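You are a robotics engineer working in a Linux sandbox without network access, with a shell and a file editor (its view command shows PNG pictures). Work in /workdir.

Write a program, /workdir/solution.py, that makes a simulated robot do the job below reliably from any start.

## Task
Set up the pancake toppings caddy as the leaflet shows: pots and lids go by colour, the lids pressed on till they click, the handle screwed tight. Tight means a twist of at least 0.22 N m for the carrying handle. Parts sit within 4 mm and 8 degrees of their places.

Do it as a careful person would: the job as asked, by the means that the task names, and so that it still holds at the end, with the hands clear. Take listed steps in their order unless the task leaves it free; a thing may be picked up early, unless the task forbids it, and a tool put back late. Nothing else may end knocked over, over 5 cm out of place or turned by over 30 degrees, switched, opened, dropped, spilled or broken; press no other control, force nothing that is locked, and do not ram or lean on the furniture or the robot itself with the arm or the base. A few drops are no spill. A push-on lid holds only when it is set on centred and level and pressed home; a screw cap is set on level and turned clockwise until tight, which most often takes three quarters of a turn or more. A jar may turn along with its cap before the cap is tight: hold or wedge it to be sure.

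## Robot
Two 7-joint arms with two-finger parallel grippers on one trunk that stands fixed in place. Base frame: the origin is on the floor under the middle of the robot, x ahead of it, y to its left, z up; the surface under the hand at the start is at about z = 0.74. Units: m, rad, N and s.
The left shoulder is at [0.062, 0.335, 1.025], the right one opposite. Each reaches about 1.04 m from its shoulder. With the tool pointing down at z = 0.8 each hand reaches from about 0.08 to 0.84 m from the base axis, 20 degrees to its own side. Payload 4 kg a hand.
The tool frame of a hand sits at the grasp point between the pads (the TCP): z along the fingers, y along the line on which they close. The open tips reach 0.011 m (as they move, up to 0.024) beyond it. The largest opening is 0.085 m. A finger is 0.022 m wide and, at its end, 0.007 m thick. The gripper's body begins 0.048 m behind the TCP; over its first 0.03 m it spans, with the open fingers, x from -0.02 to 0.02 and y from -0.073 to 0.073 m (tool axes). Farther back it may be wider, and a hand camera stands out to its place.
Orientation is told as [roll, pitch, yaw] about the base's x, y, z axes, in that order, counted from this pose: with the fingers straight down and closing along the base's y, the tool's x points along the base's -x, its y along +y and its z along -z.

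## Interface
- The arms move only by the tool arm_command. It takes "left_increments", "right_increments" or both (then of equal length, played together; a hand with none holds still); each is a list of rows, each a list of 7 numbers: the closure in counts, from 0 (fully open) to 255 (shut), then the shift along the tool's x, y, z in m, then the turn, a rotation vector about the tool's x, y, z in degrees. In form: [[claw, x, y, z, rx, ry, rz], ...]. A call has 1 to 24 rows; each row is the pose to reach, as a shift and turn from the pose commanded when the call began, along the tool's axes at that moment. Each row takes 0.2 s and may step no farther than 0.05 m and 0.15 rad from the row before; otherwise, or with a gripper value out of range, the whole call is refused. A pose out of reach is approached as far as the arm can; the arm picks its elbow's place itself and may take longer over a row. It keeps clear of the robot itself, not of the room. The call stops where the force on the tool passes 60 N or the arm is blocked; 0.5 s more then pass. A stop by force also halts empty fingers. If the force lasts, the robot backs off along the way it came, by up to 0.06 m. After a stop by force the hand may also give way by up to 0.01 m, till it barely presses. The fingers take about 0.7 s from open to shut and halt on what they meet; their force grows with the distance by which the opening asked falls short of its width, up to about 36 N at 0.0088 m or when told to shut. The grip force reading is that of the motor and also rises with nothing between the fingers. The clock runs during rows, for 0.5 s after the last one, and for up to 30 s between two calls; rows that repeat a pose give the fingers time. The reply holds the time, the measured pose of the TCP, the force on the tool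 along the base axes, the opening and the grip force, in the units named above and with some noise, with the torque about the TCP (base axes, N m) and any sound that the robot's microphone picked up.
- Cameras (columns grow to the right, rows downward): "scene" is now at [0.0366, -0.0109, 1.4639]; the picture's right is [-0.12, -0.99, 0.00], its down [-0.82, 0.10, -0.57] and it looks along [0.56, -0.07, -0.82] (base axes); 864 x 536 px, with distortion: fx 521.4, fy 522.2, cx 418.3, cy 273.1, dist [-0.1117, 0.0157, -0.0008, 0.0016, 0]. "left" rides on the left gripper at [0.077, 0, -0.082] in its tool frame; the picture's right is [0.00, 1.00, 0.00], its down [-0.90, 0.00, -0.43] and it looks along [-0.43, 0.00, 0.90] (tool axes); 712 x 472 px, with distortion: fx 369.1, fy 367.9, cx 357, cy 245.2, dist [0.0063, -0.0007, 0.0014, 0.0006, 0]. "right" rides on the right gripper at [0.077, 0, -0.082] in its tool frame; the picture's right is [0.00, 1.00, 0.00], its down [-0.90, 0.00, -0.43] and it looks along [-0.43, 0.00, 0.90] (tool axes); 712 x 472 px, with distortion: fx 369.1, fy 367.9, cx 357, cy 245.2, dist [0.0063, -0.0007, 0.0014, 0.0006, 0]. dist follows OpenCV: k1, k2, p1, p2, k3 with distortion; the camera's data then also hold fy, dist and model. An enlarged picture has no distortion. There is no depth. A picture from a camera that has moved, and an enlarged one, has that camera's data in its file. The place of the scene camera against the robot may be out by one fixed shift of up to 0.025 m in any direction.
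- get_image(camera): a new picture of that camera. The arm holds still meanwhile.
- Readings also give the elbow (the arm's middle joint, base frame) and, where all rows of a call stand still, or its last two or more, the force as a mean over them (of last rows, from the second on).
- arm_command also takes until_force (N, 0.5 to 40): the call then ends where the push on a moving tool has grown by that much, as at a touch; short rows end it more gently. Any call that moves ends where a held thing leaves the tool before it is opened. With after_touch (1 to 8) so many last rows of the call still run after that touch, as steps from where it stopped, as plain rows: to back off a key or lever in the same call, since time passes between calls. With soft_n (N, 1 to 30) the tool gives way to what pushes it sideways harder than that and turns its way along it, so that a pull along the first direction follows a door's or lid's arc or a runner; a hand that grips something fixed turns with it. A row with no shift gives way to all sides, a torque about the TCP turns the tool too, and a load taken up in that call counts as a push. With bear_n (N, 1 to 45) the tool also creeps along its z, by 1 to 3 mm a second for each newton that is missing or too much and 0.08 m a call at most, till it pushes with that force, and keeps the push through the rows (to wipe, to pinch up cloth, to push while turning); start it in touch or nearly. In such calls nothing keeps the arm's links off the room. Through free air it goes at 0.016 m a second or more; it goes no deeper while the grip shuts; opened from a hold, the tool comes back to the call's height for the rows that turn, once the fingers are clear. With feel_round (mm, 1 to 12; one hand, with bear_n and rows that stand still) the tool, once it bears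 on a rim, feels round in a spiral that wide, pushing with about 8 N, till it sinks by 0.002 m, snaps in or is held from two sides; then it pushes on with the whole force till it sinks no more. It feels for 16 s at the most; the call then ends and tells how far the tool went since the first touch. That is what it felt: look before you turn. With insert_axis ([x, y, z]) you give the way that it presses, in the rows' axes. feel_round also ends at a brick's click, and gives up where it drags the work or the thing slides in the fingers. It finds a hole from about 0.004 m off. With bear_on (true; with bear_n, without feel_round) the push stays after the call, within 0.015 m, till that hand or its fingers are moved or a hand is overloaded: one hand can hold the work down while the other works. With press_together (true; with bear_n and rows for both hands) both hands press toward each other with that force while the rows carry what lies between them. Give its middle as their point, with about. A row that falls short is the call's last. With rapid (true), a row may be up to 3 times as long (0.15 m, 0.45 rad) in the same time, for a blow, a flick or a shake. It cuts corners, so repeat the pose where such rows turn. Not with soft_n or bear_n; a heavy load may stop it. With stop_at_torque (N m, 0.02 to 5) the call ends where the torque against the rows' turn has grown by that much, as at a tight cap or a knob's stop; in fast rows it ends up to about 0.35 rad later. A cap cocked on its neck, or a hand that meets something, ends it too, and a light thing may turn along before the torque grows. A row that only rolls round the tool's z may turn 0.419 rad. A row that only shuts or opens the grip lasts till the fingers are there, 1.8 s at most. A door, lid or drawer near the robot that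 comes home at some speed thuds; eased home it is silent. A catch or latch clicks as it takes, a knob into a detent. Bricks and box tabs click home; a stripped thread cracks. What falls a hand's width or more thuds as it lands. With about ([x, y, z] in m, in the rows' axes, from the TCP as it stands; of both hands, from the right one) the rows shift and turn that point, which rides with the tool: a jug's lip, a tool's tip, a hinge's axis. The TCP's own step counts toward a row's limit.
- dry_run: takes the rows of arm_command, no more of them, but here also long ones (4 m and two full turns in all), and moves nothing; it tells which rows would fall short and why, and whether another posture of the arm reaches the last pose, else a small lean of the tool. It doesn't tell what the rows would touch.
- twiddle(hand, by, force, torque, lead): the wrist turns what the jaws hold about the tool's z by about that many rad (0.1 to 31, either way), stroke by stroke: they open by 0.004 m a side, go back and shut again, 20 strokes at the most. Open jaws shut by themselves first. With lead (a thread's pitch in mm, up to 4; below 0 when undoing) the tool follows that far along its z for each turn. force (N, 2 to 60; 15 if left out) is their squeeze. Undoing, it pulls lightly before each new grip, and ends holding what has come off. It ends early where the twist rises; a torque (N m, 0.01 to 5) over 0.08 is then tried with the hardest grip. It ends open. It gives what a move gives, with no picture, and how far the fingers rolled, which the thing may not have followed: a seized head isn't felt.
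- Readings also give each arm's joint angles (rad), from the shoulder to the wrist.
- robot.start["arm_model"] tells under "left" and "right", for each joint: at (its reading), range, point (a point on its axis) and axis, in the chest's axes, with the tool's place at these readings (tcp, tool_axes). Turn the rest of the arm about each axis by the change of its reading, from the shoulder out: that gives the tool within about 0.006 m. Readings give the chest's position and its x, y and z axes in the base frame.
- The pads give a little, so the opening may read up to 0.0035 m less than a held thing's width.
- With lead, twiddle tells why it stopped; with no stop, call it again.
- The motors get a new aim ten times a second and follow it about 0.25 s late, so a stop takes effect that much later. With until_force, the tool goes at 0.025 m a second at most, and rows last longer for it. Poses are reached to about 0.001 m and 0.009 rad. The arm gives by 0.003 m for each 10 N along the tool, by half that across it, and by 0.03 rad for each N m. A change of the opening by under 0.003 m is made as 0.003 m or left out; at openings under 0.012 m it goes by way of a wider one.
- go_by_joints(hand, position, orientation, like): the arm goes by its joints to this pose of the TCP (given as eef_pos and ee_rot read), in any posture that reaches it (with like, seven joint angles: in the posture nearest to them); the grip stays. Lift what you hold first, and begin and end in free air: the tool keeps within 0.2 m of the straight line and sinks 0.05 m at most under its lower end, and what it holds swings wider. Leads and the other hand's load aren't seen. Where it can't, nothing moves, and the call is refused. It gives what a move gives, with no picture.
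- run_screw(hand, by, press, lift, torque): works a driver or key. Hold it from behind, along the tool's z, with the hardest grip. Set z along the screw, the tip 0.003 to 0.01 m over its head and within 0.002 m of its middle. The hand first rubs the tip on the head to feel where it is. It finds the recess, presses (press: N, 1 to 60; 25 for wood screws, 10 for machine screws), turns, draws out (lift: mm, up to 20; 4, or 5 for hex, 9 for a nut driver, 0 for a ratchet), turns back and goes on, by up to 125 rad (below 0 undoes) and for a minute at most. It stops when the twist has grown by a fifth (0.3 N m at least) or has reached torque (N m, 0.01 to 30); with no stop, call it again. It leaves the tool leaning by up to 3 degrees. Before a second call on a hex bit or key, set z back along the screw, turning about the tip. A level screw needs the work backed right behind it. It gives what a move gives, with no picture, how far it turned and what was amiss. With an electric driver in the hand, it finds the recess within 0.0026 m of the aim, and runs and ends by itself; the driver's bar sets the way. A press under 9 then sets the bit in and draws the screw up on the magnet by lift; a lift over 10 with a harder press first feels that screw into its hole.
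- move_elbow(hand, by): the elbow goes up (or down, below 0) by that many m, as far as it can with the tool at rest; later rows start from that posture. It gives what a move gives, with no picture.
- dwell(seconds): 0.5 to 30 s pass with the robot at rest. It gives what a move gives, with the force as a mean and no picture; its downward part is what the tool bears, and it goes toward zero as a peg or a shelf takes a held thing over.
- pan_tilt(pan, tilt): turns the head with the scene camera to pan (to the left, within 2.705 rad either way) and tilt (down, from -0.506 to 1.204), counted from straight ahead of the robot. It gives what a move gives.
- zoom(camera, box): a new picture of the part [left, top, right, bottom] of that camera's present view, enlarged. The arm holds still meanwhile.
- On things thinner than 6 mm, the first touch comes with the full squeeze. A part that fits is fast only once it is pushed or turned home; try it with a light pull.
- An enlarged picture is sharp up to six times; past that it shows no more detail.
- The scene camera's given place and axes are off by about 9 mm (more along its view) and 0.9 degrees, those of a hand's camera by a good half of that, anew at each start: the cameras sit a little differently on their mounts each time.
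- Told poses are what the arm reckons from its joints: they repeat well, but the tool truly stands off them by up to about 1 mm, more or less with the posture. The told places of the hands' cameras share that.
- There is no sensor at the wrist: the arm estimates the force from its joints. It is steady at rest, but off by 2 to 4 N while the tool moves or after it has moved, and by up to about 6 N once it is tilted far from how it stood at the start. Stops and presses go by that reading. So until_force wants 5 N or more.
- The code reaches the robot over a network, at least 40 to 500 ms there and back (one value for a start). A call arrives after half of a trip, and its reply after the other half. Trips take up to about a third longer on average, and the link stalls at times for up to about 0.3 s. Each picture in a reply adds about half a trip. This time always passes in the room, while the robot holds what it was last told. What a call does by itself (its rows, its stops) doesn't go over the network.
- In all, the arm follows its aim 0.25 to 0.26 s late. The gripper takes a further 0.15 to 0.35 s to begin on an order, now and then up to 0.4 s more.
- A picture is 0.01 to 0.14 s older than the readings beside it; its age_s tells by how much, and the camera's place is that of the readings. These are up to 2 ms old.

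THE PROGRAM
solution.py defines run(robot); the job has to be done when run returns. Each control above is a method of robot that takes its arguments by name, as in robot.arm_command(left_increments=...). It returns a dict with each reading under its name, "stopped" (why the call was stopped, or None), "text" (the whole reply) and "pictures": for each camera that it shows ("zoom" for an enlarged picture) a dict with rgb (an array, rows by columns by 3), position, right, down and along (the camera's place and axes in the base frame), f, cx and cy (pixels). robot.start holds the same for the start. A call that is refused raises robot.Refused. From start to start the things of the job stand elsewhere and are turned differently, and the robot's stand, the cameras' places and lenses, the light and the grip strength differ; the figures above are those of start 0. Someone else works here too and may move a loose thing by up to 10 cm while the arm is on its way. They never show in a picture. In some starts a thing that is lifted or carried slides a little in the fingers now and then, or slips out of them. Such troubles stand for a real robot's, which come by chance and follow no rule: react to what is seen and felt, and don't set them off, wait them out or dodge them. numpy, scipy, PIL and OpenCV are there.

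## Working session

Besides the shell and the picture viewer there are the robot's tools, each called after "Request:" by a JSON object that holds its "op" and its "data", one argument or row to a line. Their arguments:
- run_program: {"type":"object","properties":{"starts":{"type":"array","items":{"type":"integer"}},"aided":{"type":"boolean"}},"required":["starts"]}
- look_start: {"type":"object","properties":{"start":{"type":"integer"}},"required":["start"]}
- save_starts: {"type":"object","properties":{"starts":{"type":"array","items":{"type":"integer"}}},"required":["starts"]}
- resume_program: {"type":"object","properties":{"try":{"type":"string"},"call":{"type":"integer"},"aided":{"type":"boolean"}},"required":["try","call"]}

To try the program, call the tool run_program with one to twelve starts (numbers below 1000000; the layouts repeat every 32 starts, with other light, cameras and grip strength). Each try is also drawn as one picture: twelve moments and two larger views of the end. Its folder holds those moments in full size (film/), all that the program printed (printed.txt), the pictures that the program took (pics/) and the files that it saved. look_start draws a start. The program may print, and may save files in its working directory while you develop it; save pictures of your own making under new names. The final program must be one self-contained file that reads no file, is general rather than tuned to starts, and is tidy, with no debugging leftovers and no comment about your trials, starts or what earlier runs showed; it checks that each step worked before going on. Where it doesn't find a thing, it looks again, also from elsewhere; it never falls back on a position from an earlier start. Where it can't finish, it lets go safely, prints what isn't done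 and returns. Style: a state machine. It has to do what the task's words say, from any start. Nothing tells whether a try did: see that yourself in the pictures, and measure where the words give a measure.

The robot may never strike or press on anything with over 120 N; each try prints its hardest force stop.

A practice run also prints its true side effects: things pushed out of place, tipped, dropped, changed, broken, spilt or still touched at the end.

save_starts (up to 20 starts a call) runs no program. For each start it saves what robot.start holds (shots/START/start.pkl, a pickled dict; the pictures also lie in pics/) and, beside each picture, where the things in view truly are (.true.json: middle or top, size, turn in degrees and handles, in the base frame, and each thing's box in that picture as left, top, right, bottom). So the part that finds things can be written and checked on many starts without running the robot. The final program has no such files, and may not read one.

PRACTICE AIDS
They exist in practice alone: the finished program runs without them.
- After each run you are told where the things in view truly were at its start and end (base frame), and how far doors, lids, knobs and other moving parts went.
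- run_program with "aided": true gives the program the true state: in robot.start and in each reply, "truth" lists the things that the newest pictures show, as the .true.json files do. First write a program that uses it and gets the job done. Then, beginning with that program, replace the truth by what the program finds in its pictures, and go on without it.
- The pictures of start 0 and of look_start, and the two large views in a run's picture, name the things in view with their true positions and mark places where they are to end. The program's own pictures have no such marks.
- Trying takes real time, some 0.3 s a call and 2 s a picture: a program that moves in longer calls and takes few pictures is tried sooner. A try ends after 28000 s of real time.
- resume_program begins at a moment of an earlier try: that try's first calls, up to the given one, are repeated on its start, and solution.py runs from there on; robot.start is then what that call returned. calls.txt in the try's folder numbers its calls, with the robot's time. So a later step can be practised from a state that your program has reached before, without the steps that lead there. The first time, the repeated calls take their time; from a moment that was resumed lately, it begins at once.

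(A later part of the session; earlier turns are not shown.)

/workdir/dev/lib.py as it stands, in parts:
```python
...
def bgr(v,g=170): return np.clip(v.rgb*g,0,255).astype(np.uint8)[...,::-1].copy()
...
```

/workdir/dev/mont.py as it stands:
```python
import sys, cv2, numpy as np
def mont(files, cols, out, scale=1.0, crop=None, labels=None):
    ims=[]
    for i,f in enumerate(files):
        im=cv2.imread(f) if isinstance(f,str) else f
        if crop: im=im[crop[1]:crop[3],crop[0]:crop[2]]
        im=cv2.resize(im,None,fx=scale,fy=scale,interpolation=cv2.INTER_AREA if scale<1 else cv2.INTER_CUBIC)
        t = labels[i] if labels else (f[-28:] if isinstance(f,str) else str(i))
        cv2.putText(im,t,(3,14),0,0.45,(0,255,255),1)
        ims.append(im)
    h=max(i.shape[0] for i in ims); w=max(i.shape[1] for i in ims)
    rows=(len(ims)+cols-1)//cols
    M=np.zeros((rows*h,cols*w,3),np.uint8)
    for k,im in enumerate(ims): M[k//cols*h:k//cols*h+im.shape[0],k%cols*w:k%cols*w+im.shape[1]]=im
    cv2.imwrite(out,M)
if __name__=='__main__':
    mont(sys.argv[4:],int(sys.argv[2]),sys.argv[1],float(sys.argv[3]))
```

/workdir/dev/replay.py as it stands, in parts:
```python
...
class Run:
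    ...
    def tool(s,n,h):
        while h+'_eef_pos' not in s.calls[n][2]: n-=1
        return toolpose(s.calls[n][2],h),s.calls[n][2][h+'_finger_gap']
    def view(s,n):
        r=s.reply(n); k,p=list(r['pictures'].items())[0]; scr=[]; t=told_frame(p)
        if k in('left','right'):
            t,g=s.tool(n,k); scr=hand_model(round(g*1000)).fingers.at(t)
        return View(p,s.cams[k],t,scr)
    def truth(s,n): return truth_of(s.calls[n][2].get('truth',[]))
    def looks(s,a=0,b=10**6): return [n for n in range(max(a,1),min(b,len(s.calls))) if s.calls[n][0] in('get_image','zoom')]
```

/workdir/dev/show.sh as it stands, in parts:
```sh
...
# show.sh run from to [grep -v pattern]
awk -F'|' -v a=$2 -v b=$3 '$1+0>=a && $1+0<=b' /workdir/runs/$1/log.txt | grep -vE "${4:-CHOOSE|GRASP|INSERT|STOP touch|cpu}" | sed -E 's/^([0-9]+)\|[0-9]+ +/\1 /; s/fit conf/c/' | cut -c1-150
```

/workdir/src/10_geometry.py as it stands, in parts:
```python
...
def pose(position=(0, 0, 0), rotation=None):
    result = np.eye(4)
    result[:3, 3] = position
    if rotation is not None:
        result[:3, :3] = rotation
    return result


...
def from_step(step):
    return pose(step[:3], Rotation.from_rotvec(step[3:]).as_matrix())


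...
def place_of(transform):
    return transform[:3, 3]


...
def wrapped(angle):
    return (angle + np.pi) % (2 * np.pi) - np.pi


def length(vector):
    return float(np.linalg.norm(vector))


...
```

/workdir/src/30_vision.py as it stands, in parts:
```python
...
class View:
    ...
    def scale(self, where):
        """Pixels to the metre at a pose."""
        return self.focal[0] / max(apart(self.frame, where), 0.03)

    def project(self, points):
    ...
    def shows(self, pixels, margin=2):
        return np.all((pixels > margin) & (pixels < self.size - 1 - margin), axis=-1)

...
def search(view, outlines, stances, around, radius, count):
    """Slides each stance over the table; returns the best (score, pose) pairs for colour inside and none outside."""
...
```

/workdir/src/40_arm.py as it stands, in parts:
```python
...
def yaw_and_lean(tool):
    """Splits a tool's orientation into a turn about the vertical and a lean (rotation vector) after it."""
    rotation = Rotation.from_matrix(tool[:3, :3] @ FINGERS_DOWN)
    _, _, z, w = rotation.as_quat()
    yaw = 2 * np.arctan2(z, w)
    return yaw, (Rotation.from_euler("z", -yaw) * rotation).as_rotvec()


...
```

```bash
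cd /workdir && cat > dev/joints.py <<'EOF'
exec(open('/workdir/dev/replay.py').read())
R=Run('016_start15'); last=None
print(R.start['arm_model']['left']['range'])
for n in range(380,436):
    c,k,r=R.calls[n]
    if r and 'left_joint angles' in r:
        q=np.array(r['left_joint angles'])
        if last is None or abs(q-last).max()>0.1: print(n,c,q,r['left_eef_pos'],r['left_elbow']); last=q
for d in sorted(glob.glob('/workdir/runs/01[56]_*')):
    R=Run(os.path.basename(d)); out=[]
    for h in ('left','right'):
        Q=np.array([c[2][h+'_joint angles'] for c in R.calls[8:] if c[2] and h+'_joint angles' in c[2]])
        out.append('%s q1 %.1f..%.1f q2 %.1f..%.1f q3 %.1f..%.1f q5 %.1f..%.1f'%(h[0],*[f(Q[:,i]) for i in (0,1,2,4) for f in (np.min,np.max)]))
    print(os.path.basename(d),*out,sep=' | ')
EOF
python3 dev/joints.py
```

```text
[[-3.05433, 3.05433], [-2.19911, 2.19911], [-3.05433, 3.05433], [0.03491, 2.53073], [-3.05433, 3.05433], [-2.04204, 2.04204], [-3.05433, 3.05433]]
381 arm_command [ 1.351 -0.531  1.356  1.71   0.522  1.555  1.531] [0.3393, 0.5194, 1.0803] [0.025, 0.5351, 1.3911]
399 arm_command [ 2.833 -1.087  2.096  0.888  0.874  1.52   1.154] [0.7009, 0.294, 0.9047] [0.417, 0.428, 1.225]
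402 arm_command [ 2.817 -1.161  2.135  0.991  0.911  1.377  1.1  ] [0.7013, 0.2912, 0.8327] [0.4281, 0.4379, 1.1982]
409 arm_command [ 2.833 -1.094  2.087  0.885  0.883  1.525  1.15 ] [0.7004, 0.2932, 0.9022] [0.419, 0.428, 1.2221]
410 arm_command [ 3.06  -1.169  1.607  1.356  1.168  1.618  0.283] [0.5316, 0.0467, 0.9072] [0.445, 0.3491, 1.1949]
423 arm_command [ 2.724 -1.244  1.67   0.878  1.26   1.714  1.122] [0.7019, 0.3408, 0.9038] [0.427, 0.48, 1.1662]
426 arm_command [ 2.679 -1.332  1.702  1.002  1.304  1.592  1.056] [0.7016, 0.3428, 0.8332] [0.43, 0.5009, 1.1298]
434 arm_command [ 2.71  -1.246  1.67   0.895  1.251  1.7    1.114] [0.7012, 0.3418, 0.9015] [0.426, 0.4852, 1.1648]
435 arm_command [ 3.061 -1.216  1.611  1.11   1.237  1.691  0.529] [0.6076, 0.0803, 0.9111] [0.4521, 0.3501, 1.177]
015_start0 | l q1 -0.7..1.1 q2 0.1..1.3 q3 -0.5..0.5 q5 -0.3..0.4 | r q1 -0.6..1.5 q2 0.1..1.3 q3 -0.5..0.7 q5 -0.5..1.2
015_start11 | l q1 -0.4..0.8 q2 0.1..1.3 q3 -0.4..0.6 q5 -1.0..0.3 | r q1 -0.5..1.1 q2 0.1..1.3 q3 -0.4..0.5 q5 -0.3..0.3
015_start12 | l q1 -1.7..0.9 q2 0.1..1.5 q3 -1.4..0.6 q5 -1.4..0.7 | r q1 -0.7..1.1 q2 0.1..1.2 q3 -0.4..0.7 q5 -0.5..0.3
015_start13 | l q1 -0.8..0.9 q2 0.1..1.4 q3 -0.9..0.6 q5 -0.6..0.7 | r q1 -0.6..1.0 q2 0.1..1.3 q3 -0.4..0.6 q5 -0.4..0.3
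015_start15 | l q1 -0.5..1.1 q2 0.1..1.2 q3 -0.8..0.7 q5 -1.3..0.5 | r q1 -0.7..0.8 q2 0.1..1.1 q3 -0.4..0.5 q5 -0.3..0.2
015_start2 | l q1 -0.5..1.6 q2 -0.1..1.4 q3 -0.3..1.1 q5 -1.1..0.1 | r q1 -0.6..0.9 q2 0.1..1.3 q3 -0.4..0.6 q5 -0.4..0.3
015_start3 | l q1 -0.6..1.1 q2 0.1..1.3 q3 -0.3..0.5 q5 -0.5..0.3 | r q1 -0.7..1.6 q2 0.1..1.3 q3 -0.3..0.7 q5 -1.1..0.8
015_start4 | l q1 -0.6..1.3 q2 0.1..1.5 q3 -0.5..1.2 q5 -0.4..0.4 | r q1 -0.9..1.4 q2 0.1..1.2 q3 -0.6..1.4 q5 -0.8..0.4
015_start5 | l q1 -0.7..1.0 q2 0.1..1.3 q3 -0.7..0.6 q5 -0.5..0.6 | r q1 -0.6..1.1 q2 0.0..1.2 q3 -0.3..0.7 q5 -0.4..0.9
015_start7 | l q1 -0.8..1.0 q2 0.1..1.3 q3 -1.0..0.6 q5 -0.5..0.8 | r q1 -1.0..1.4 q2 0.1..1.2 q3 -0.5..0.5 q5 -0.2..0.8
015_start8 | l q1 -0.7..1.1 q2 0.0..1.2 q3 -0.8..0.5 q5 -0.3..0.6 | r q1 -0.7..1.7 q2 0.0..1.3 q3 -0.3..0.9 q5 -0.4..0.3
015_start9 | l q1 -0.6..0.7 q2 0.1..1.3 q3 -0.3..0.8 q5 -0.7..0.3 | r q1 -0.9..1.7 q2 0.0..1.5 q3 -0.4..1.2 q5 -0.4..0.6
016_start0 | l q1 -0.5..1.1 q2 0.0..1.3 q3 -0.4..0.7 q5 -0.4..0.3 | r q1 -0.6..1.6 q2 0.1..1.3 q3 -0.5..0.7 q5 -0.5..1.2
016_start1 | l q1 -0.7..1.4 q2 0.1..1.4 q3 -0.6..1.1 q5 -0.6..0.5 | r q1 -0.7..1.1 q2 0.1..1.1 q3 -0.4..0.8 q5 -0.6..0.3
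016_start10 | l q1 -2.8..1.3 q2 -1.2..1.3 q3 -2.4..0.7 q5 -1.1..0.6 | r q1 -0.7..1.2 q2 0.0..1.2 q3 -0.3..1.5 q5 -0.8..0.2
016_start11 | l q1 -0.5..1.1 q2 0.0..1.3 q3 -0.4..0.7 q5 -0.7..0.3 | r q1 -0.5..1.0 q2 0.1..1.3 q3 -0.5..0.7 q5 -0.5..0.3
016_start15 | l q1 -0.4..3.1 q2 -1.3..1.2 q3 -0.3..2.1 q5 -1.4..1.3 | r q1 -0.7..0.8 q2 0.1..1.1 q3 -0.4..0.6 q5 -0.5..0.3
016_start2 | l q1 -0.4..1.8 q2 -0.1..1.5 q3 -0.2..1.4 q5 -1.3..0.1 | r q1 -0.7..1.0 q2 -0.0..1.3 q3 -0.4..0.6 q5 -0.5..0.3
016_start4 | l q1 -0.6..1.3 q2 0.1..1.4 q3 -0.5..1.0 q5 -0.5..0.4 | r q1 -0.6..1.4 q2 -0.0..1.2 q3 -0.4..1.6 q5 -1.0..0.2
016_start6 | l q1 -0.5..1.1 q2 0.0..1.2 q3 -0.7..0.6 q5 -0.5..0.6 | r q1 -0.8..1.2 q2 0.1..1.2 q3 -0.5..0.8 q5 -0.6..1.1
```

```bash
cd /workdir && grep -n "APPROACH spoon" runs/016_start0/log.txt | head -1 && awk '/APPROACH spoon/{f=1} f' runs/016_start0/log.txt | grep -vE "CHOOSE|GRASP|INSERT|STOP touch|cpu|rack|lean" | sed -E 's/^([0-9]+)\|[0-9]+ +/\1 /' | cut -c1-130 | head -60; cat dev/t42.py; cat dev/lib.py
```

```text
295:444|739 APPROACH spoon left cost 1.2 w11 yaw -94 lean 0 final True from (730.7 226.9 809.3) to (447.7 -7.0 754.0)
458 CARRY spoon held (-0.6 0.0 0.2)0.0d gap 10.8
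460 hold T(0.0 -0.1 -0.3)-0.3d
460 fit conf deck 0.88/153 (0.2 -0.4 0.0)0.1d T(-0.1 -0.5 -0.5)-0.1d
464 RELEASE spoon at (-0.1 0.2 -0.4)0.3d F[ 0.3 -0.2  0.2]
479 CARRY spoon held (-0.0 0.0 0.3)0.0d gap 10.8
482 hold T(0.4 -0.4 0.0)-0.1d
482 fit conf deck 0.92/139 (-0.1 -0.3 0.0)0.0d T(-0.3 -0.7 -0.5)-0.2d
490 RELEASE spoon at (0.1 -0.1 0.0)0.4d F[0.  0.  0.7]
505 CARRY spoon held (-0.3 0.0 -0.1)0.0d gap 10.8
507 hold T(-0.2 -0.3 -0.1)-0.3d
507 fit conf deck 0.94/165 (-0.1 0.4 0.0)0.0d T(-0.3 -0.3 -0.5)-0.1d
513 RELEASE spoon at (0.2 0.3 -0.2)0.2d F[0.9 0.7 0.2]
528 CARRY spoon held (-0.2 0.0 -0.9)0.0d gap 10.8
530 hold T(-0.2 -0.3 0.3)-0.1d
530 fit conf deck 1.00/92 (-0.1 -0.1 0.0)0.1d T(-0.4 -0.4 -0.5)-0.0d
538 RELEASE spoon at (0.3 -0.0 0.2)0.3d F[-0.4  0.2  0.9]
540 INSPECT spoon 
542 END
exec(open('/workdir/dev/replay.py').read())
items=pickle.load(open('/workdir/dev/spoons.pkl','rb')); Rs={}
items=[i for i in items if i[3]<0.19 and i[6]>0.015 and i[3]>0.11]
rows=[]
for name,n,w,d,az,el,g in items[::2]:
    R=Rs.get(name) or Rs.setdefault(name,Run(name)); v=R.view(n); fits=[]
    for y in range(0,360,30):
        f=Fit(SPOON,w@turn('z',np.radians(y+11)),(0.001,0.001,0.0003,0,0,0.5)).refine([v],0.003)
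        err=np.concatenate([np.minimum(abs(misses(vv,e,f.frame))+3*~e.found,2) for vv,e in f.traces])
        fits.append((err.mean(),f.support,np.degrees(wrapped(yaw_of(f.where)-yaw_of(w)))))
    fits.sort(); rows.append((round(el),round(az),round(d*1000),np.round(fits[0],2),np.round([f for f in fits if abs((f[2]-fits[0][2]+180)%360-180)>30][0],2)))
rows.sort(key=lambda r:r[0])
for r in rows[::3]: print(*r)
E=np.array([r[3][2] for r in rows]); el=np.array([r[0] for r in rows])
for lo,hi in((0,45),(45,55),(55,70),(70,90)):
    e=E[(el>=lo)&(el<hi)]; m=(e+90)%180-90; print(lo,hi,len(e),'flips',(abs(e)>90).sum(),'abs err pct',np.percentile(abs(m),[50,90,100]) if len(e) else '')
import pickle,glob,json,sys,os
sys.path.insert(0,'/workdir/dev')
from mont import mont
for _f in sorted(glob.glob('/workdir/src/*.py')): exec(compile(open(_f).read(),_f,'exec'))
from scipy.optimize import least_squares
np.set_printoptions(precision=4,suppress=True,linewidth=200)
def yaw_of(w): return bearing(w[:2,0])
def pic(r): return list(r['pictures'].values())[0]
def bgr(v,g=170): return np.clip(v.rgb*g,0,255).astype(np.uint8)[...,::-1].copy()
def draw(v,items,reach=0.002,k=2,crop=None,g=170):
    im=cv2.resize(bgr(v,g),None,fx=k,fy=k,interpolation=cv2.INTER_CUBIC); allp=[]
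    for outlines,where in items:
        t=trace(v,outlines,where,reach); pp=v.project(moved(where,t.points)); allp+=list(pp)
        for a,b,f in zip(pp,t.pixels,t.found):
            if f: cv2.circle(im,tuple(((b+0.5)*k*16-8).astype(int)),16,(0,255,0),-1,cv2.LINE_AA,4)
            cv2.circle(im,tuple(((a+0.5)*k*16-8).astype(int)),12,(255,0,255) if f else (0,0,255),-1,cv2.LINE_AA,4)
    if crop and allp:
        lo=np.maximum(np.min(allp,0)-crop,0)*k; hi=(np.max(allp,0)+crop)*k; im=im[int(lo[1]):int(hi[1]),int(lo[0]):int(hi[0])]
    return im
def paramfit(make,x0,views,reaches=(0.004,0.002,0.001,0.001)):
    """make(x)->(outlines,where); coordinate fit by distance of found pixels to hulls"""
    x=np.array(x0,float)
    for reach in reaches:
        ol,w=make(x); obs=[]
        for v in views:
            for i,o in enumerate(ol):
                if o.colour is None: continue
                sub=[p if j==i else p._replace(colour=None) for j,p in enumerate(ol)]
                t=trace(v,sub,w,reach); obs.append((v,i,t.pixels[t.found]))
        def res(x):
            ol,w=make(x); out=[]
            for v,i,px in obs:
                if len(px)==0: continue
                c,_=v.hull(moved(w,ol[i].points)); n,_=outward_normals(c)
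                out.append((px@n.T-np.sum(c*n,1)).max(1)*apart(v.frame,w)/v.focal[0]*1000)
            return np.concatenate(out+[(x-np.array(x0))*30])
        s=least_squares(res,x,loss='cauchy',f_scale=reach*300,x_scale=0.001,diff_step=None,jac='3-point' if 0 else (lambda x: np.array([(res(x+e)-res(x-e))/2e-4 for e in np.eye(len(x))*1e-4]).T),max_nfev=8); x=s.x
    print('n',len(s.fun),'mad mm',np.median(np.abs(s.fun)))
    return x
def toolpose(r,h): return pose(r[h+'_eef_pos'],Rotation.from_euler('xyz',r[h+'_ee_rot']).as_matrix()@FINGERS_DOWN)
def rectify(v,where,lo,hi,z,res=0.00025,axes=(0,1,2),grid=0.01,g=170):
    xs=np.arange(lo[0],hi[0],res); ys=np.arange(hi[1],lo[1],-res); X,Y=np.meshgrid(xs,ys)
    P=np.zeros(X.shape+(3,)); P[...,axes[0]]=X; P[...,axes[1]]=Y; P[...,axes[2]]=z
    px=v.project(moved(where,P)).astype(np.float32)
    im=np.clip(cv2.remap(v.rgb,px[...,0],px[...,1],cv2.INTER_CUBIC)*g,0,255).astype(np.uint8)[...,::-1].copy()
    if grid:
        o=im.copy()
        for x in np.arange(np.ceil(lo[0]/grid),hi[0]/grid)*grid:
            u=int(round((x-lo[0])/res)); cv2.line(o,(u,0),(u,len(ys)),(255,255,0),1); cv2.putText(im,f'{x*1000:.0f}',(u+1,len(ys)-3),0,0.35,(0,0,255),1)
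        for y in np.arange(np.ceil(lo[1]/grid),hi[1]/grid)*grid:
            u=int(round((hi[1]-y)/res)); cv2.line(o,(0,u),(len(xs),u),(255,255,0),1); cv2.putText(im,f'{y*1000:.0f}',(0,u-1),0,0.35,(0,0,255),1)
        im=cv2.addWeighted(im,0.7,o,0.3,0)
    return im
NAMES={'red':'cranberry','green':'chives','yellow':'apple sauce','blue':'sour cream'}
def truth_of(lst):
    truth={}
    for t in lst: truth.setdefault(t['name'],[]).append(level(t['centre'][:2]+[t['foot_top_z'][0]],np.radians(t['yaw'])))
    return truth
def survey(s,calibrate=True):
    d=f'/workdir/runs/00{5 if 1<=s<=8 else 6}_start{s}'
    r=pickle.load(open(d+'/scene.pkl','rb')); p=pic(r); cam=Camera(p,told_frame(p)); v=View(p,cam,told_frame(p),[]); T=truth_of(r['truth'])
    zp=json.load(open(d+'/pics/006_zoom.json')); zp['rgb']=cv2.imread(d+'/pics/006_zoom.png')[...,::-1]; z=View(zp,cam,told_frame(zp),[])
    if calibrate:
        th=[(LIDS[c],T[c+' pot lid'][0]) for c in NAMES if c+' pot lid' in T]+[(DECK,T['caddy deck'][0])]+[(ICE_PACK,w) for w in T['ice pack']]
        fits=[]
        for m,w in th:
            g=Fit(m,w,np.array([.03,.03,.001,0,0,.03*(not m.round)])).refine([v],.035)
            if g.support>0.5: f=Fit(m,w,np.zeros(6)); f.traces=g.traces; fits.append(f)
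        adjust(fits,0.04,cam)
    return v,z,T
class FakeRobot:
    class Refused(Exception): pass
    def __init__(s,n): s.start=pickle.load(open(f'/workdir/shots/{n}/start.pkl','rb'))
def truth_table(s):
    """Table filled from truth (handle, leaflet from the pictures)"""
    v,z,T=survey(s); t=Table()
    t.put(t.cooler,T['marble cooler'][0]); t.put(t.deck,T['caddy deck'][0])
    sp=T['topping spoon']; r=sp[0].copy(); r[:3,3]=np.mean([place_of(w) for w in sp],0); r[2,3]=TABLE; t.put(t.rack,r)
    for p,w in zip(t.parts[:2],T['ice pack']): t.put(p,w)
    for p in t.parts:
        c=p.name.split()[0]
        if p.name.endswith('pot'): t.put(p,T[NAMES[c]+' pot'][0])
        if p.name.endswith('lid'): t.put(p,T[c+' pot lid'][0])
    t.put(t.leaflet,t.candidates(t.leaflet,[v])[0].where)
    t.put(t.parts[3],pickle.load(open('/workdir/dev/handles.pkl','rb'))[s])
    return t,v,z,T

def set_tool(arm,tool,opening=None):
    r=arm.link.readings; r[arm.name+'_eef_pos']=place_of(tool).tolist(); r[arm.name+'_ee_rot']=Rotation.from_matrix(tool[:3,:3]@FINGERS_DOWN).as_euler('xyz').tolist()
    q=list(r[arm.name+'_joint angles']); q[6]=arm.posture(tool).twist; r[arm.name+'_joint angles']=q
    if opening is not None: r[arm.name+'_finger_gap']=opening
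def desc(tool): return 'y%.0f/l%.0f'%(np.degrees(wrapped(yaw_and_lean(tool)[0])),np.degrees(lean_of(tool)))
```

```bash
cd /workdir && cat > dev/spyaw.py <<'EOF'
exec(open('/workdir/dev/replay.py').read())
for name in sys.argv[1:]:
    R=Run(name); m=re.search(r'(\d+)\|\d+ +APPROACH spoon',R.log)
    if not m: continue
    last=None
    for n in range(int(m[1]),len(R.calls)):
        c,k,r=R.calls[n]
        if not r: continue
        ts=[(round(t['centre'][0]*1000),round(t['centre'][1]*1000),round(t['centre'][2]*1000),t['yaw'],t.get('tilt')) for t in r.get('truth',[]) if t['name']=='topping spoon' and t['centre'][2]>0.812 and t['centre'][2]<0.82]
        h=[x for x in ('left','right') if x+'_increments' in k]
        if len(sys.argv)==2 and n<int(m[1])+62: print(n,c,r.get('clock'),(r[h[0]+'_eef_pos'],r[h[0]+'_finger_gap']) if h else '',ts if ts!=last else '')
        if ts: last=ts
    print(name,last)
EOF
python3 dev/spyaw.py 016_start0 | sed -n 18,64p | cut -c1-190
```

```text
461 arm_command 769.3 ([0.4486, -0.0071, 0.9077], 0.0108) []
462 arm_command 773.2 ([0.4488, -0.0072, 0.8393], 0.0108) [(448, -7, 815, -163.0, 0)]
463 arm_command 774.2 ([0.4489, -0.0073, 0.8393], 0.0108) [(449, -7, 815, -163.0, 0)]
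464 arm_command 775.1 ([0.4488, -0.0073, 0.8393], 0.0108) 
465 arm_command 776.5 ([0.4488, -0.0073, 0.8393], 0.0205) [(448, -7, 815, -163.0, 0)]
466 arm_command 777.8 ([0.4482, -0.0068, 0.9093], 0.0205) 
467 get_image None  
468 arm_command 782.5 ([0.7327, 0.2766, 0.9031], 0.0297) 
469 get_image None  
470 arm_command 783.4 ([0.7326, 0.2752, 0.8934], 0.0297) 
471 arm_command 786.3 ([0.7339, 0.2764, 0.8333], 0.0297) 
472 arm_command 787.0 ([0.7329, 0.275, 0.8334], 0.0297) 
473 arm_command 787.8 ([0.7329, 0.2762, 0.8334], 0.0297) 
474 arm_command 788.5 ([0.7327, 0.2755, 0.8338], 0.0297) 
475 arm_command 789.3 ([0.7327, 0.2755, 0.8337], 0.0297) 
476 get_image None  
477 arm_command 790.8 ([0.7327, 0.2756, 0.8338], 0.0108) 
478 get_image None  
479 arm_command 792.2 ([0.7332, 0.2762, 0.9016], 0.0108) 
480 arm_command 798.1 ([0.3609, 0.0178, 0.8637], 0.0108) 
481 arm_command 800.2 ([0.448, -0.0852, 0.9078], 0.0108) 
482 get_image None  
483 arm_command 801.6 ([0.4479, -0.0852, 0.9082], 0.0108) 
484 arm_command 802.4 ([0.4473, -0.086, 0.9078], 0.0108) 
485 arm_command 803.1 ([0.4477, -0.0845, 0.9081], 0.0108) 
486 arm_command 803.9 ([0.4479, -0.0863, 0.9068], 0.0108) 
487 arm_command 804.6 ([0.4472, -0.0856, 0.9081], 0.0108) 
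488 arm_command 808.5 ([0.4472, -0.0858, 0.8398], 0.0108) [(448, -86, 815, 180.0, 0), (448, -7, 815, -163.0, 0)]
489 arm_command 809.5 ([0.4476, -0.086, 0.8398], 0.0108) 
490 arm_command 810.4 ([0.4471, -0.0856, 0.8398], 0.0108) [(448, -85, 815, 180.0, 0), (448, -7, 815, -163.0, 0)]
491 arm_command 811.7 ([0.4471, -0.0856, 0.8397], 0.0205) [(447, -85, 815, 180.0, 0), (448, -7, 815, -163.0, 0)]
492 arm_command 813.1 ([0.4469, -0.0852, 0.9094], 0.0205) 
493 get_image None  
494 arm_command 818.5 ([0.7379, 0.3233, 0.9015], 0.0284) 
495 get_image None  
496 arm_command 819.4 ([0.7368, 0.3264, 0.8935], 0.0284) 
497 arm_command 822.6 ([0.7366, 0.3255, 0.8337], 0.0284) 
498 arm_command 823.3 ([0.7367, 0.3257, 0.8339], 0.0284) 
499 arm_command 824.1 ([0.7369, 0.3259, 0.8331], 0.0284) 
500 arm_command 824.8 ([0.7359, 0.3255, 0.8336], 0.0284) 
501 arm_command 825.6 ([0.7366, 0.3259, 0.8341], 0.0284) 
502 get_image None  
503 arm_command 827.2 ([0.7364, 0.326, 0.8334], 0.0108) 
504 get_image None  
505 arm_command 828.6 ([0.736, 0.3263, 0.9016], 0.0108) 
016_start0 [(638, -86, 815, 180.0, 0), (638, -7, 815, -165.0, 1), (447, -85, 815, 180.0, 0), (448, -7, 815, -163.0, 0)]
```

```bash
cd /workdir && cat > /tmp/a.py <<'EOF'
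exec(open('/workdir/dev/replay.py').read())
R=Run('016_start0')
for a,b in((455,464),(503,514)):
  for n in range(a,b):
    c,k,r=R.calls[n]; t,g=R.tool(n,'left')
    ts=sorted([x for x in r.get('truth',[]) if x['name']=='topping spoon'],key=lambda x:length(np.array(x['centre'])-place_of(t)))[:1]
    print(n,c,r.get('clock'),place_of(t),round(np.degrees(wrapped(yaw_and_lean(t)[0])),1),g,[(x['centre'],x['yaw'],x.get('tilt')) for x in ts], r.get('left_wrist_torque'))
print(R.files[457],R.files[460],R.files[467])
EOF
python3 /tmp/a.py; python3 dev/spyaw.py $(cd runs; ls -d 01[56]_*) | cut -c1-170
```

```text
455 get_image None [0.7302 0.2261 0.8328] -93.6 0.0292 [([0.73, 0.226, 0.809], -94.0, 0)] None
456 arm_command 760.6 [0.7303 0.2262 0.8337] -93.6 0.0108 [([0.73, 0.226, 0.809], -94.0, 0)] [0.09, 0.05, -0.01]
457 get_image None [0.7303 0.2262 0.8337] -93.6 0.0108 [([0.73, 0.226, 0.809], -94.0, 0)] None
458 arm_command 762.1 [0.7297 0.2271 0.9012] -93.5 0.0108 [([0.73, 0.227, 0.876], -94.0, 0)] [0.2, -0.06, -0.06]
459 arm_command 767.9 [ 0.4481 -0.0073  0.9064] 179.7 0.0108 [([0.448, -0.007, 0.881], 180.0, 0)] [-0.07, 0.23, 0.03]
460 get_image None [ 0.4481 -0.0073  0.9064] 179.7 0.0108 [([0.448, -0.007, 0.882], 180.0, 0)] None
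461 arm_command 769.3 [ 0.4486 -0.0071  0.9077] 179.8 0.0108 [([0.448, -0.007, 0.883], 180.0, 0)] [0.07, 0.25, -0.19]
462 arm_command 773.2 [ 0.4488 -0.0072  0.8393] 179.8 0.0108 [([0.448, -0.007, 0.815], -163.0, 0)] [0.16, 0.19, 0.05]
463 arm_command 774.2 [ 0.4489 -0.0073  0.8393] 179.8 0.0108 [([0.449, -0.007, 0.815], -163.0, 0)] [0.21, 0.26, 0.06]
503 arm_command 827.2 [0.7364 0.326  0.8334] -93.6 0.0108 [([0.736, 0.326, 0.809], -94.0, 0)] [0.11, 0.09, -0.05]
504 get_image None [0.7364 0.326  0.8334] -93.6 0.0108 [([0.736, 0.326, 0.809], -94.0, 0)] None
505 arm_command 828.6 [0.736  0.3263 0.9016] -93.6 0.0108 [([0.736, 0.326, 0.877], -94.0, 0)] [0.03, 0.14, -0.18]
506 arm_command 833.8 [ 0.6381 -0.0085  0.9063] 179.7 0.0108 [([0.638, -0.008, 0.882], 180.0, 0)] [0.1, -0.04, 0.04]
507 get_image None [ 0.6381 -0.0085  0.9063] 179.7 0.0108 [([0.638, -0.008, 0.882], 180.0, 0)] None
508 arm_command 835.2 [ 0.6381 -0.0071  0.9078] 179.8 0.0108 [([0.638, -0.007, 0.883], 180.0, 0)] [0.05, 0.05, 0.04]
509 arm_command 835.9 [ 0.6383 -0.0081  0.9078] -179.7 0.0108 [([0.638, -0.008, 0.883], -180.0, 0)] [0.12, 0.22, 0.07]
510 arm_command 836.7 [ 0.6382 -0.0073  0.9073] 179.8 0.0108 [([0.638, -0.007, 0.883], 180.0, 0)] [-0.13, 0.13, -0.09]
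511 arm_command 840.7 [ 0.6385 -0.0073  0.8392] 179.8 0.0108 [([0.638, -0.007, 0.815], -165.0, 1)] [-0.1, 0.2, -0.01]
512 arm_command 841.6 [ 0.6389 -0.0074  0.8392] 179.8 0.0108 [([0.639, -0.007, 0.815], -165.0, 1)] [-0.01, 0.33, 0.02]
513 arm_command 842.7 [ 0.6381 -0.0074  0.8392] 179.8 0.0108 [([0.638, -0.007, 0.815], -165.0, 1)] [0.08, 0.16, 0.01]
/workdir/runs/016_start0/pics/496_left.png /workdir/runs/016_start0/pics/499_left.png /workdir/runs/016_start0/pics/506_scene.png
015_start0 [(638, -6, 815, -179.0, 0), (448, -85, 815, -179.0, 0), (447, -7, 815, -179.0, 0)]
015_start12 [(531, 134, 815, 30.0, 0), (366, 40, 815, 30.0, 0), (405, -28, 815, 33.0, 0)]
015_start13 [(561, -62, 815, 142.0, 1), (412, 56, 815, 142.0, 0), (609, -1, 815, 141.0, 0), (460, 117, 815, 141.0, 0)]
015_start15 [(609, -141, 815, -91.0, 0), (531, -140, 815, -90.0, 0), (610, 48, 815, -90.0, 0), (532, 49, 815, -98.0, 0)]
015_start3 [(523, -115, 815, 78.0, 0), (563, 71, 815, 77.0, 0), (639, 54, 815, 78.0, 0), (600, -131, 815, 78.0, 0)]
015_start5 [(431, -76, 815, -177.0, 0), (436, -154, 815, -176.0, 0), (621, -65, 815, -177.0, 0), (625, -143, 815, -176.0, 0)]
015_start7 [(381, -95, 815, -154.0, 0), (347, -25, 815, -153.0, 0), (517, 59, 815, -154.0, 0)]
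015_start8 [(457, 32, 815, -176.0, 0), (462, -46, 815, -176.0, 1), (646, 45, 815, -176.0, 0), (652, -33, 815, -176.0, 1)]
015_start9 [(616, -71, 815, -96.0, 0), (636, 119, 815, -96.0, 0), (559, 127, 815, -95.0, 0), (538, -62, 815, -96.0, 0)]
016_start0 [(638, -86, 815, 180.0, 0), (638, -7, 815, -165.0, 1), (447, -85, 815, 180.0, 0), (448, -7, 815, -163.0, 0)]
016_start1 [(420, -66, 815, 69.0, 0), (492, -93, 815, 69.0, 0), (561, 84, 815, 69.0, 0), (488, 112, 815, 69.0, 0)]
016_start11 [(578, 48, 815, 19.0, 0), (399, -12, 815, 19.0, 0), (424, -86, 815, 19.0, 1)]
016_start15 [(532, 47, 815, -90.0, 0)]
016_start2 [(425, 93, 815, 9.0, 0), (624, 43, 815, 8.0, 0), (613, 121, 815, 8.0, 0)]
016_start6 [(453, -11, 815, 9.0, 0), (465, -88, 815, 9.0, 1), (640, 19, 815, 8.0, 0), (652, -59, 815, 9.0, 0)]
```

```bash
cd /workdir && cat > /tmp/a.py <<'EOF'
exec(open('/workdir/dev/replay.py').read())
ims=[]
for name in ('016_start2','015_start0'):
    R=Run(name); last=[c for c in R.calls[1:] if c[2] and c[2].get('truth')]
    sp=[t for c in last[-30:] for t in c[2]['truth'] if t['name']=='topping spoon' and t['centre'][2]<0.76]
    print(name,sp[-1])
    p=np.array(sp[-1]['centre']); m=int(re.findall(r'(\d+)\|\d+ +TROUBLE',R.log)[0 if name[2]=='5' else 1])
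    best=[]
    for n in R.looks(m):
        v=R.view(n); px=v.project(p)
        if v.shows(px,30): best.append((v.scale(pose(p)),n,px))
    best.sort(key=lambda b:-b[0]); print([(round(b[0]),b[1]) for b in best])
    for s,n,px in best[:2]+best[-1:]:
        v=R.view(n); r=int(0.09*s); im=cv2.copyMakeBorder(bgr(v),r,r,r,r,0)[int(px[1]):int(px[1])+2*r,int(px[0]):int(px[0])+2*r]; ims.append(cv2.resize(im,(330,330),interpolation=cv2.INTER_CUBIC))
while len(ims)%3: ims.append(ims[0]*0)
cv2.imwrite('/tmp/a.png',np.vstack([np.hstack(ims[i:i+3]) for i in range(0,len(ims),3)]))
EOF
python3 /tmp/a.py
```

```text
016_start2 {'name': 'topping spoon', 'centre': [0.342, 0.441, 0.746], 'size': [0.024, 0.011, 0.122], 'yaw': 179.0, 'tilt': 90, 'foot_top_z': [0.737, 0.754]}
[(499, 561), (499, 537), (499, 539), (499, 540), (499, 542), (499, 543), (499, 544), (499, 545), (499, 546), (499, 547), (499, 548), (499, 559)]
015_start0 {'name': 'topping spoon', 'centre': [0.731, -0.002, 0.746], 'size': [0.024, 0.011, 0.122], 'yaw': -148.0, 'tilt': 90, 'foot_top_z': [0.738, 0.753]}
[(1809, 550), (1809, 559), (1802, 530), (1802, 542), (990, 562), (526, 529), (526, 532), (526, 540), (526, 541), (526, 543), (526, 549), (526, 552), (526, 558), (526, 560), (526, 568), (526, 566), (526, 538)]
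```

View /tmp/a.png

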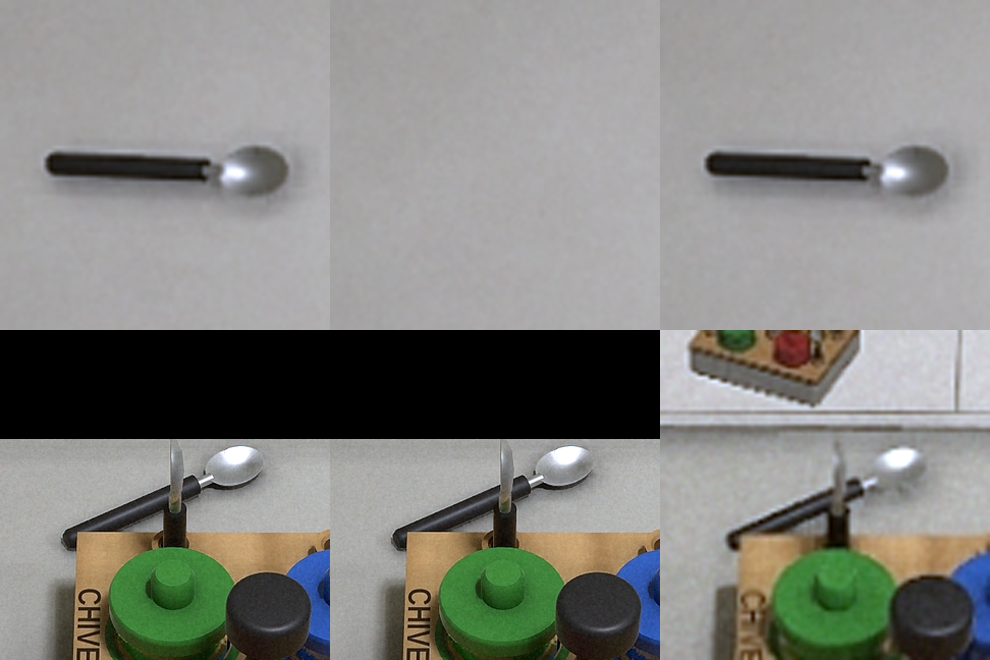

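```bash
cd /workdir && cat > /tmp/a.py <<'EOF'
exec(open('/workdir/dev/replay.py').read())
R=Run('016_start2'); last=None
for n in range(532,562):
    c,k,r=R.calls[n]; t,g=R.tool(n,'left')
    ts=[(x['centre'],x['yaw'],x.get('tilt')) for x in r.get('truth',[]) if x['name']=='topping spoon' and not 0.812<x['centre'][2]<0.82]
    if ts!=last or n<538: print(n,c,r.get('clock'),place_of(t),g,ts, r['text'].partition('heard:')[2][:30], r.get('stopped'))
    last=ts
t0,_=R.tool(533,'left'); rows=np.array(R.calls[534][1]['left_increments'])
for row in rows[::3]: print(place_of(t0@from_step(np.r_[row[1:4],np.radians(row[4:])])))
EOF
python3 /tmp/a.py
```

```text
532 get_image None [0.6911 0.4819 0.8332] 0.0108 [([0.691, 0.481, 0.809], -90.0, 0)]  None
533 arm_command 964.3 [0.6907 0.4821 0.9014] 0.0108 [([0.691, 0.482, 0.877], -90.0, 0)]  None
534 arm_command 970.4 [0.3826 0.1383 0.9011] 0.006 [([0.383, 0.137, 0.837], -15.0, 2)]  None
535 arm_command 972.5 [0.4345 0.0142 0.9076] 0.006 [([0.423, 0.012, 0.845], 8.0, 14)]  None
536 arm_command 978.0 [0.3383 0.5202 1.0797] 0.006 [([0.338, 0.532, 1.017], -89.0, 14)]  None
537 get_image None [0.3383 0.5202 1.0797] 0.006 [([0.338, 0.532, 1.017], -89.0, 14)]  None
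552 arm_command 999.8 [0.3381 0.5201 1.0795] 0.006 [([0.338, 0.532, 1.017], -90.0, 14)]  None
554 arm_command 1006.6 [0.5021 0.1537 0.8954] 0.0288 [([0.342, 0.441, 0.746], 179.0, 90)]  thud None
[0.6907 0.4821 0.9014]
[0.6433 0.443  0.8873]
[0.606  0.411  0.8632]
[0.5603 0.3699 0.8532]
[0.5076 0.3184 0.8532]
[0.4581 0.2638 0.8532]
[0.4212 0.2148 0.862 ]
[0.4019 0.1834 0.9007]
```

```bash
cd /workdir && cat > /tmp/a.py <<'EOF'
exec(open('/workdir/dev/replay.py').read())
TN={"red pot": "cranberry pot","green pot": "chives pot", "yellow pot": "apple sauce pot", "blue pot": "sour cream pot"}
ims=[]
def crop(v,p,r=0.045,k=300):
    px=v.project(p); r=int(r*v.scale(pose(p))); im=cv2.copyMakeBorder(bgr(v),r,r,r,r,0)[int(px[1]):int(px[1])+2*r,int(px[0]):int(px[0])+2*r]; return cv2.resize(im,(k,k),interpolation=cv2.INTER_CUBIC)
for name in ('016_start11','016_start15'):
  R=Run(name)
  for part in TN:
    n=int(re.search(r'(\d+)\|\d+ +GRASP '+part,R.log)[1]); v=R.view(n); w=R.truth(n)[TN[part]][0]
    ims.append(crop(v,place_of(w)+(0,0,0.035)))
for name,tn in(('015_start4',None),('015_start2',None)):
  R=Run(name); best=[]
  for n in R.looks(100):
    for t in R.calls[n][2].get('truth',[]):
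        if t.get('tilt',0)>100:
            v=R.view(n); p=np.array(t['centre'])
            if v.shows(v.project(p),40): best.append((v.scale(pose(p)),n,p,t['name'],t['tilt']))
  best.sort(key=lambda b:-b[0]); print([(round(b[0]),b[1],b[3],b[4]) for b in best[:12]])
  for b in (best[len(best)//5],best[len(best)//2]): ims.append(crop(R.view(b[1]),b[2]))
cv2.imwrite('/tmp/a.png',np.vstack([np.hstack(ims[i:i+4]) for i in range(0,len(ims),4)]))
EOF
python3 /tmp/a.py
```

```text
[(2602, 280, 'apple sauce pot', 180), (2596, 258, 'apple sauce pot', 180), (2594, 302, 'apple sauce pot', 180), (2580, 343, 'apple sauce pot', 180), (2578, 236, 'apple sauce pot', 180), (2576, 321, 'apple sauce pot', 180), (2533, 225, 'apple sauce pot', 180), (2533, 247, 'apple sauce pot', 180), (2533, 269, 'apple sauce pot', 180), (2533, 291, 'apple sauce pot', 180), (2533, 313, 'apple sauce pot', 180), (2533, 332, 'apple sauce pot', 180)]
[(2528, 362, 'yellow pot lid', 146), (2528, 399, 'yellow pot lid', 146), (2528, 408, 'yellow pot lid', 146), (2528, 417, 'yellow pot lid', 146), (2528, 426, 'yellow pot lid', 146), (2528, 435, 'yellow pot lid', 146), (2019, 403, 'yellow pot lid', 146), (2003, 430, 'yellow pot lid', 146), (2001, 412, 'yellow pot lid', 146), (1997, 394, 'yellow pot lid', 146), (1994, 421, 'yellow pot lid', 146), (1982, 439, 'yellow pot lid', 146)]
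```

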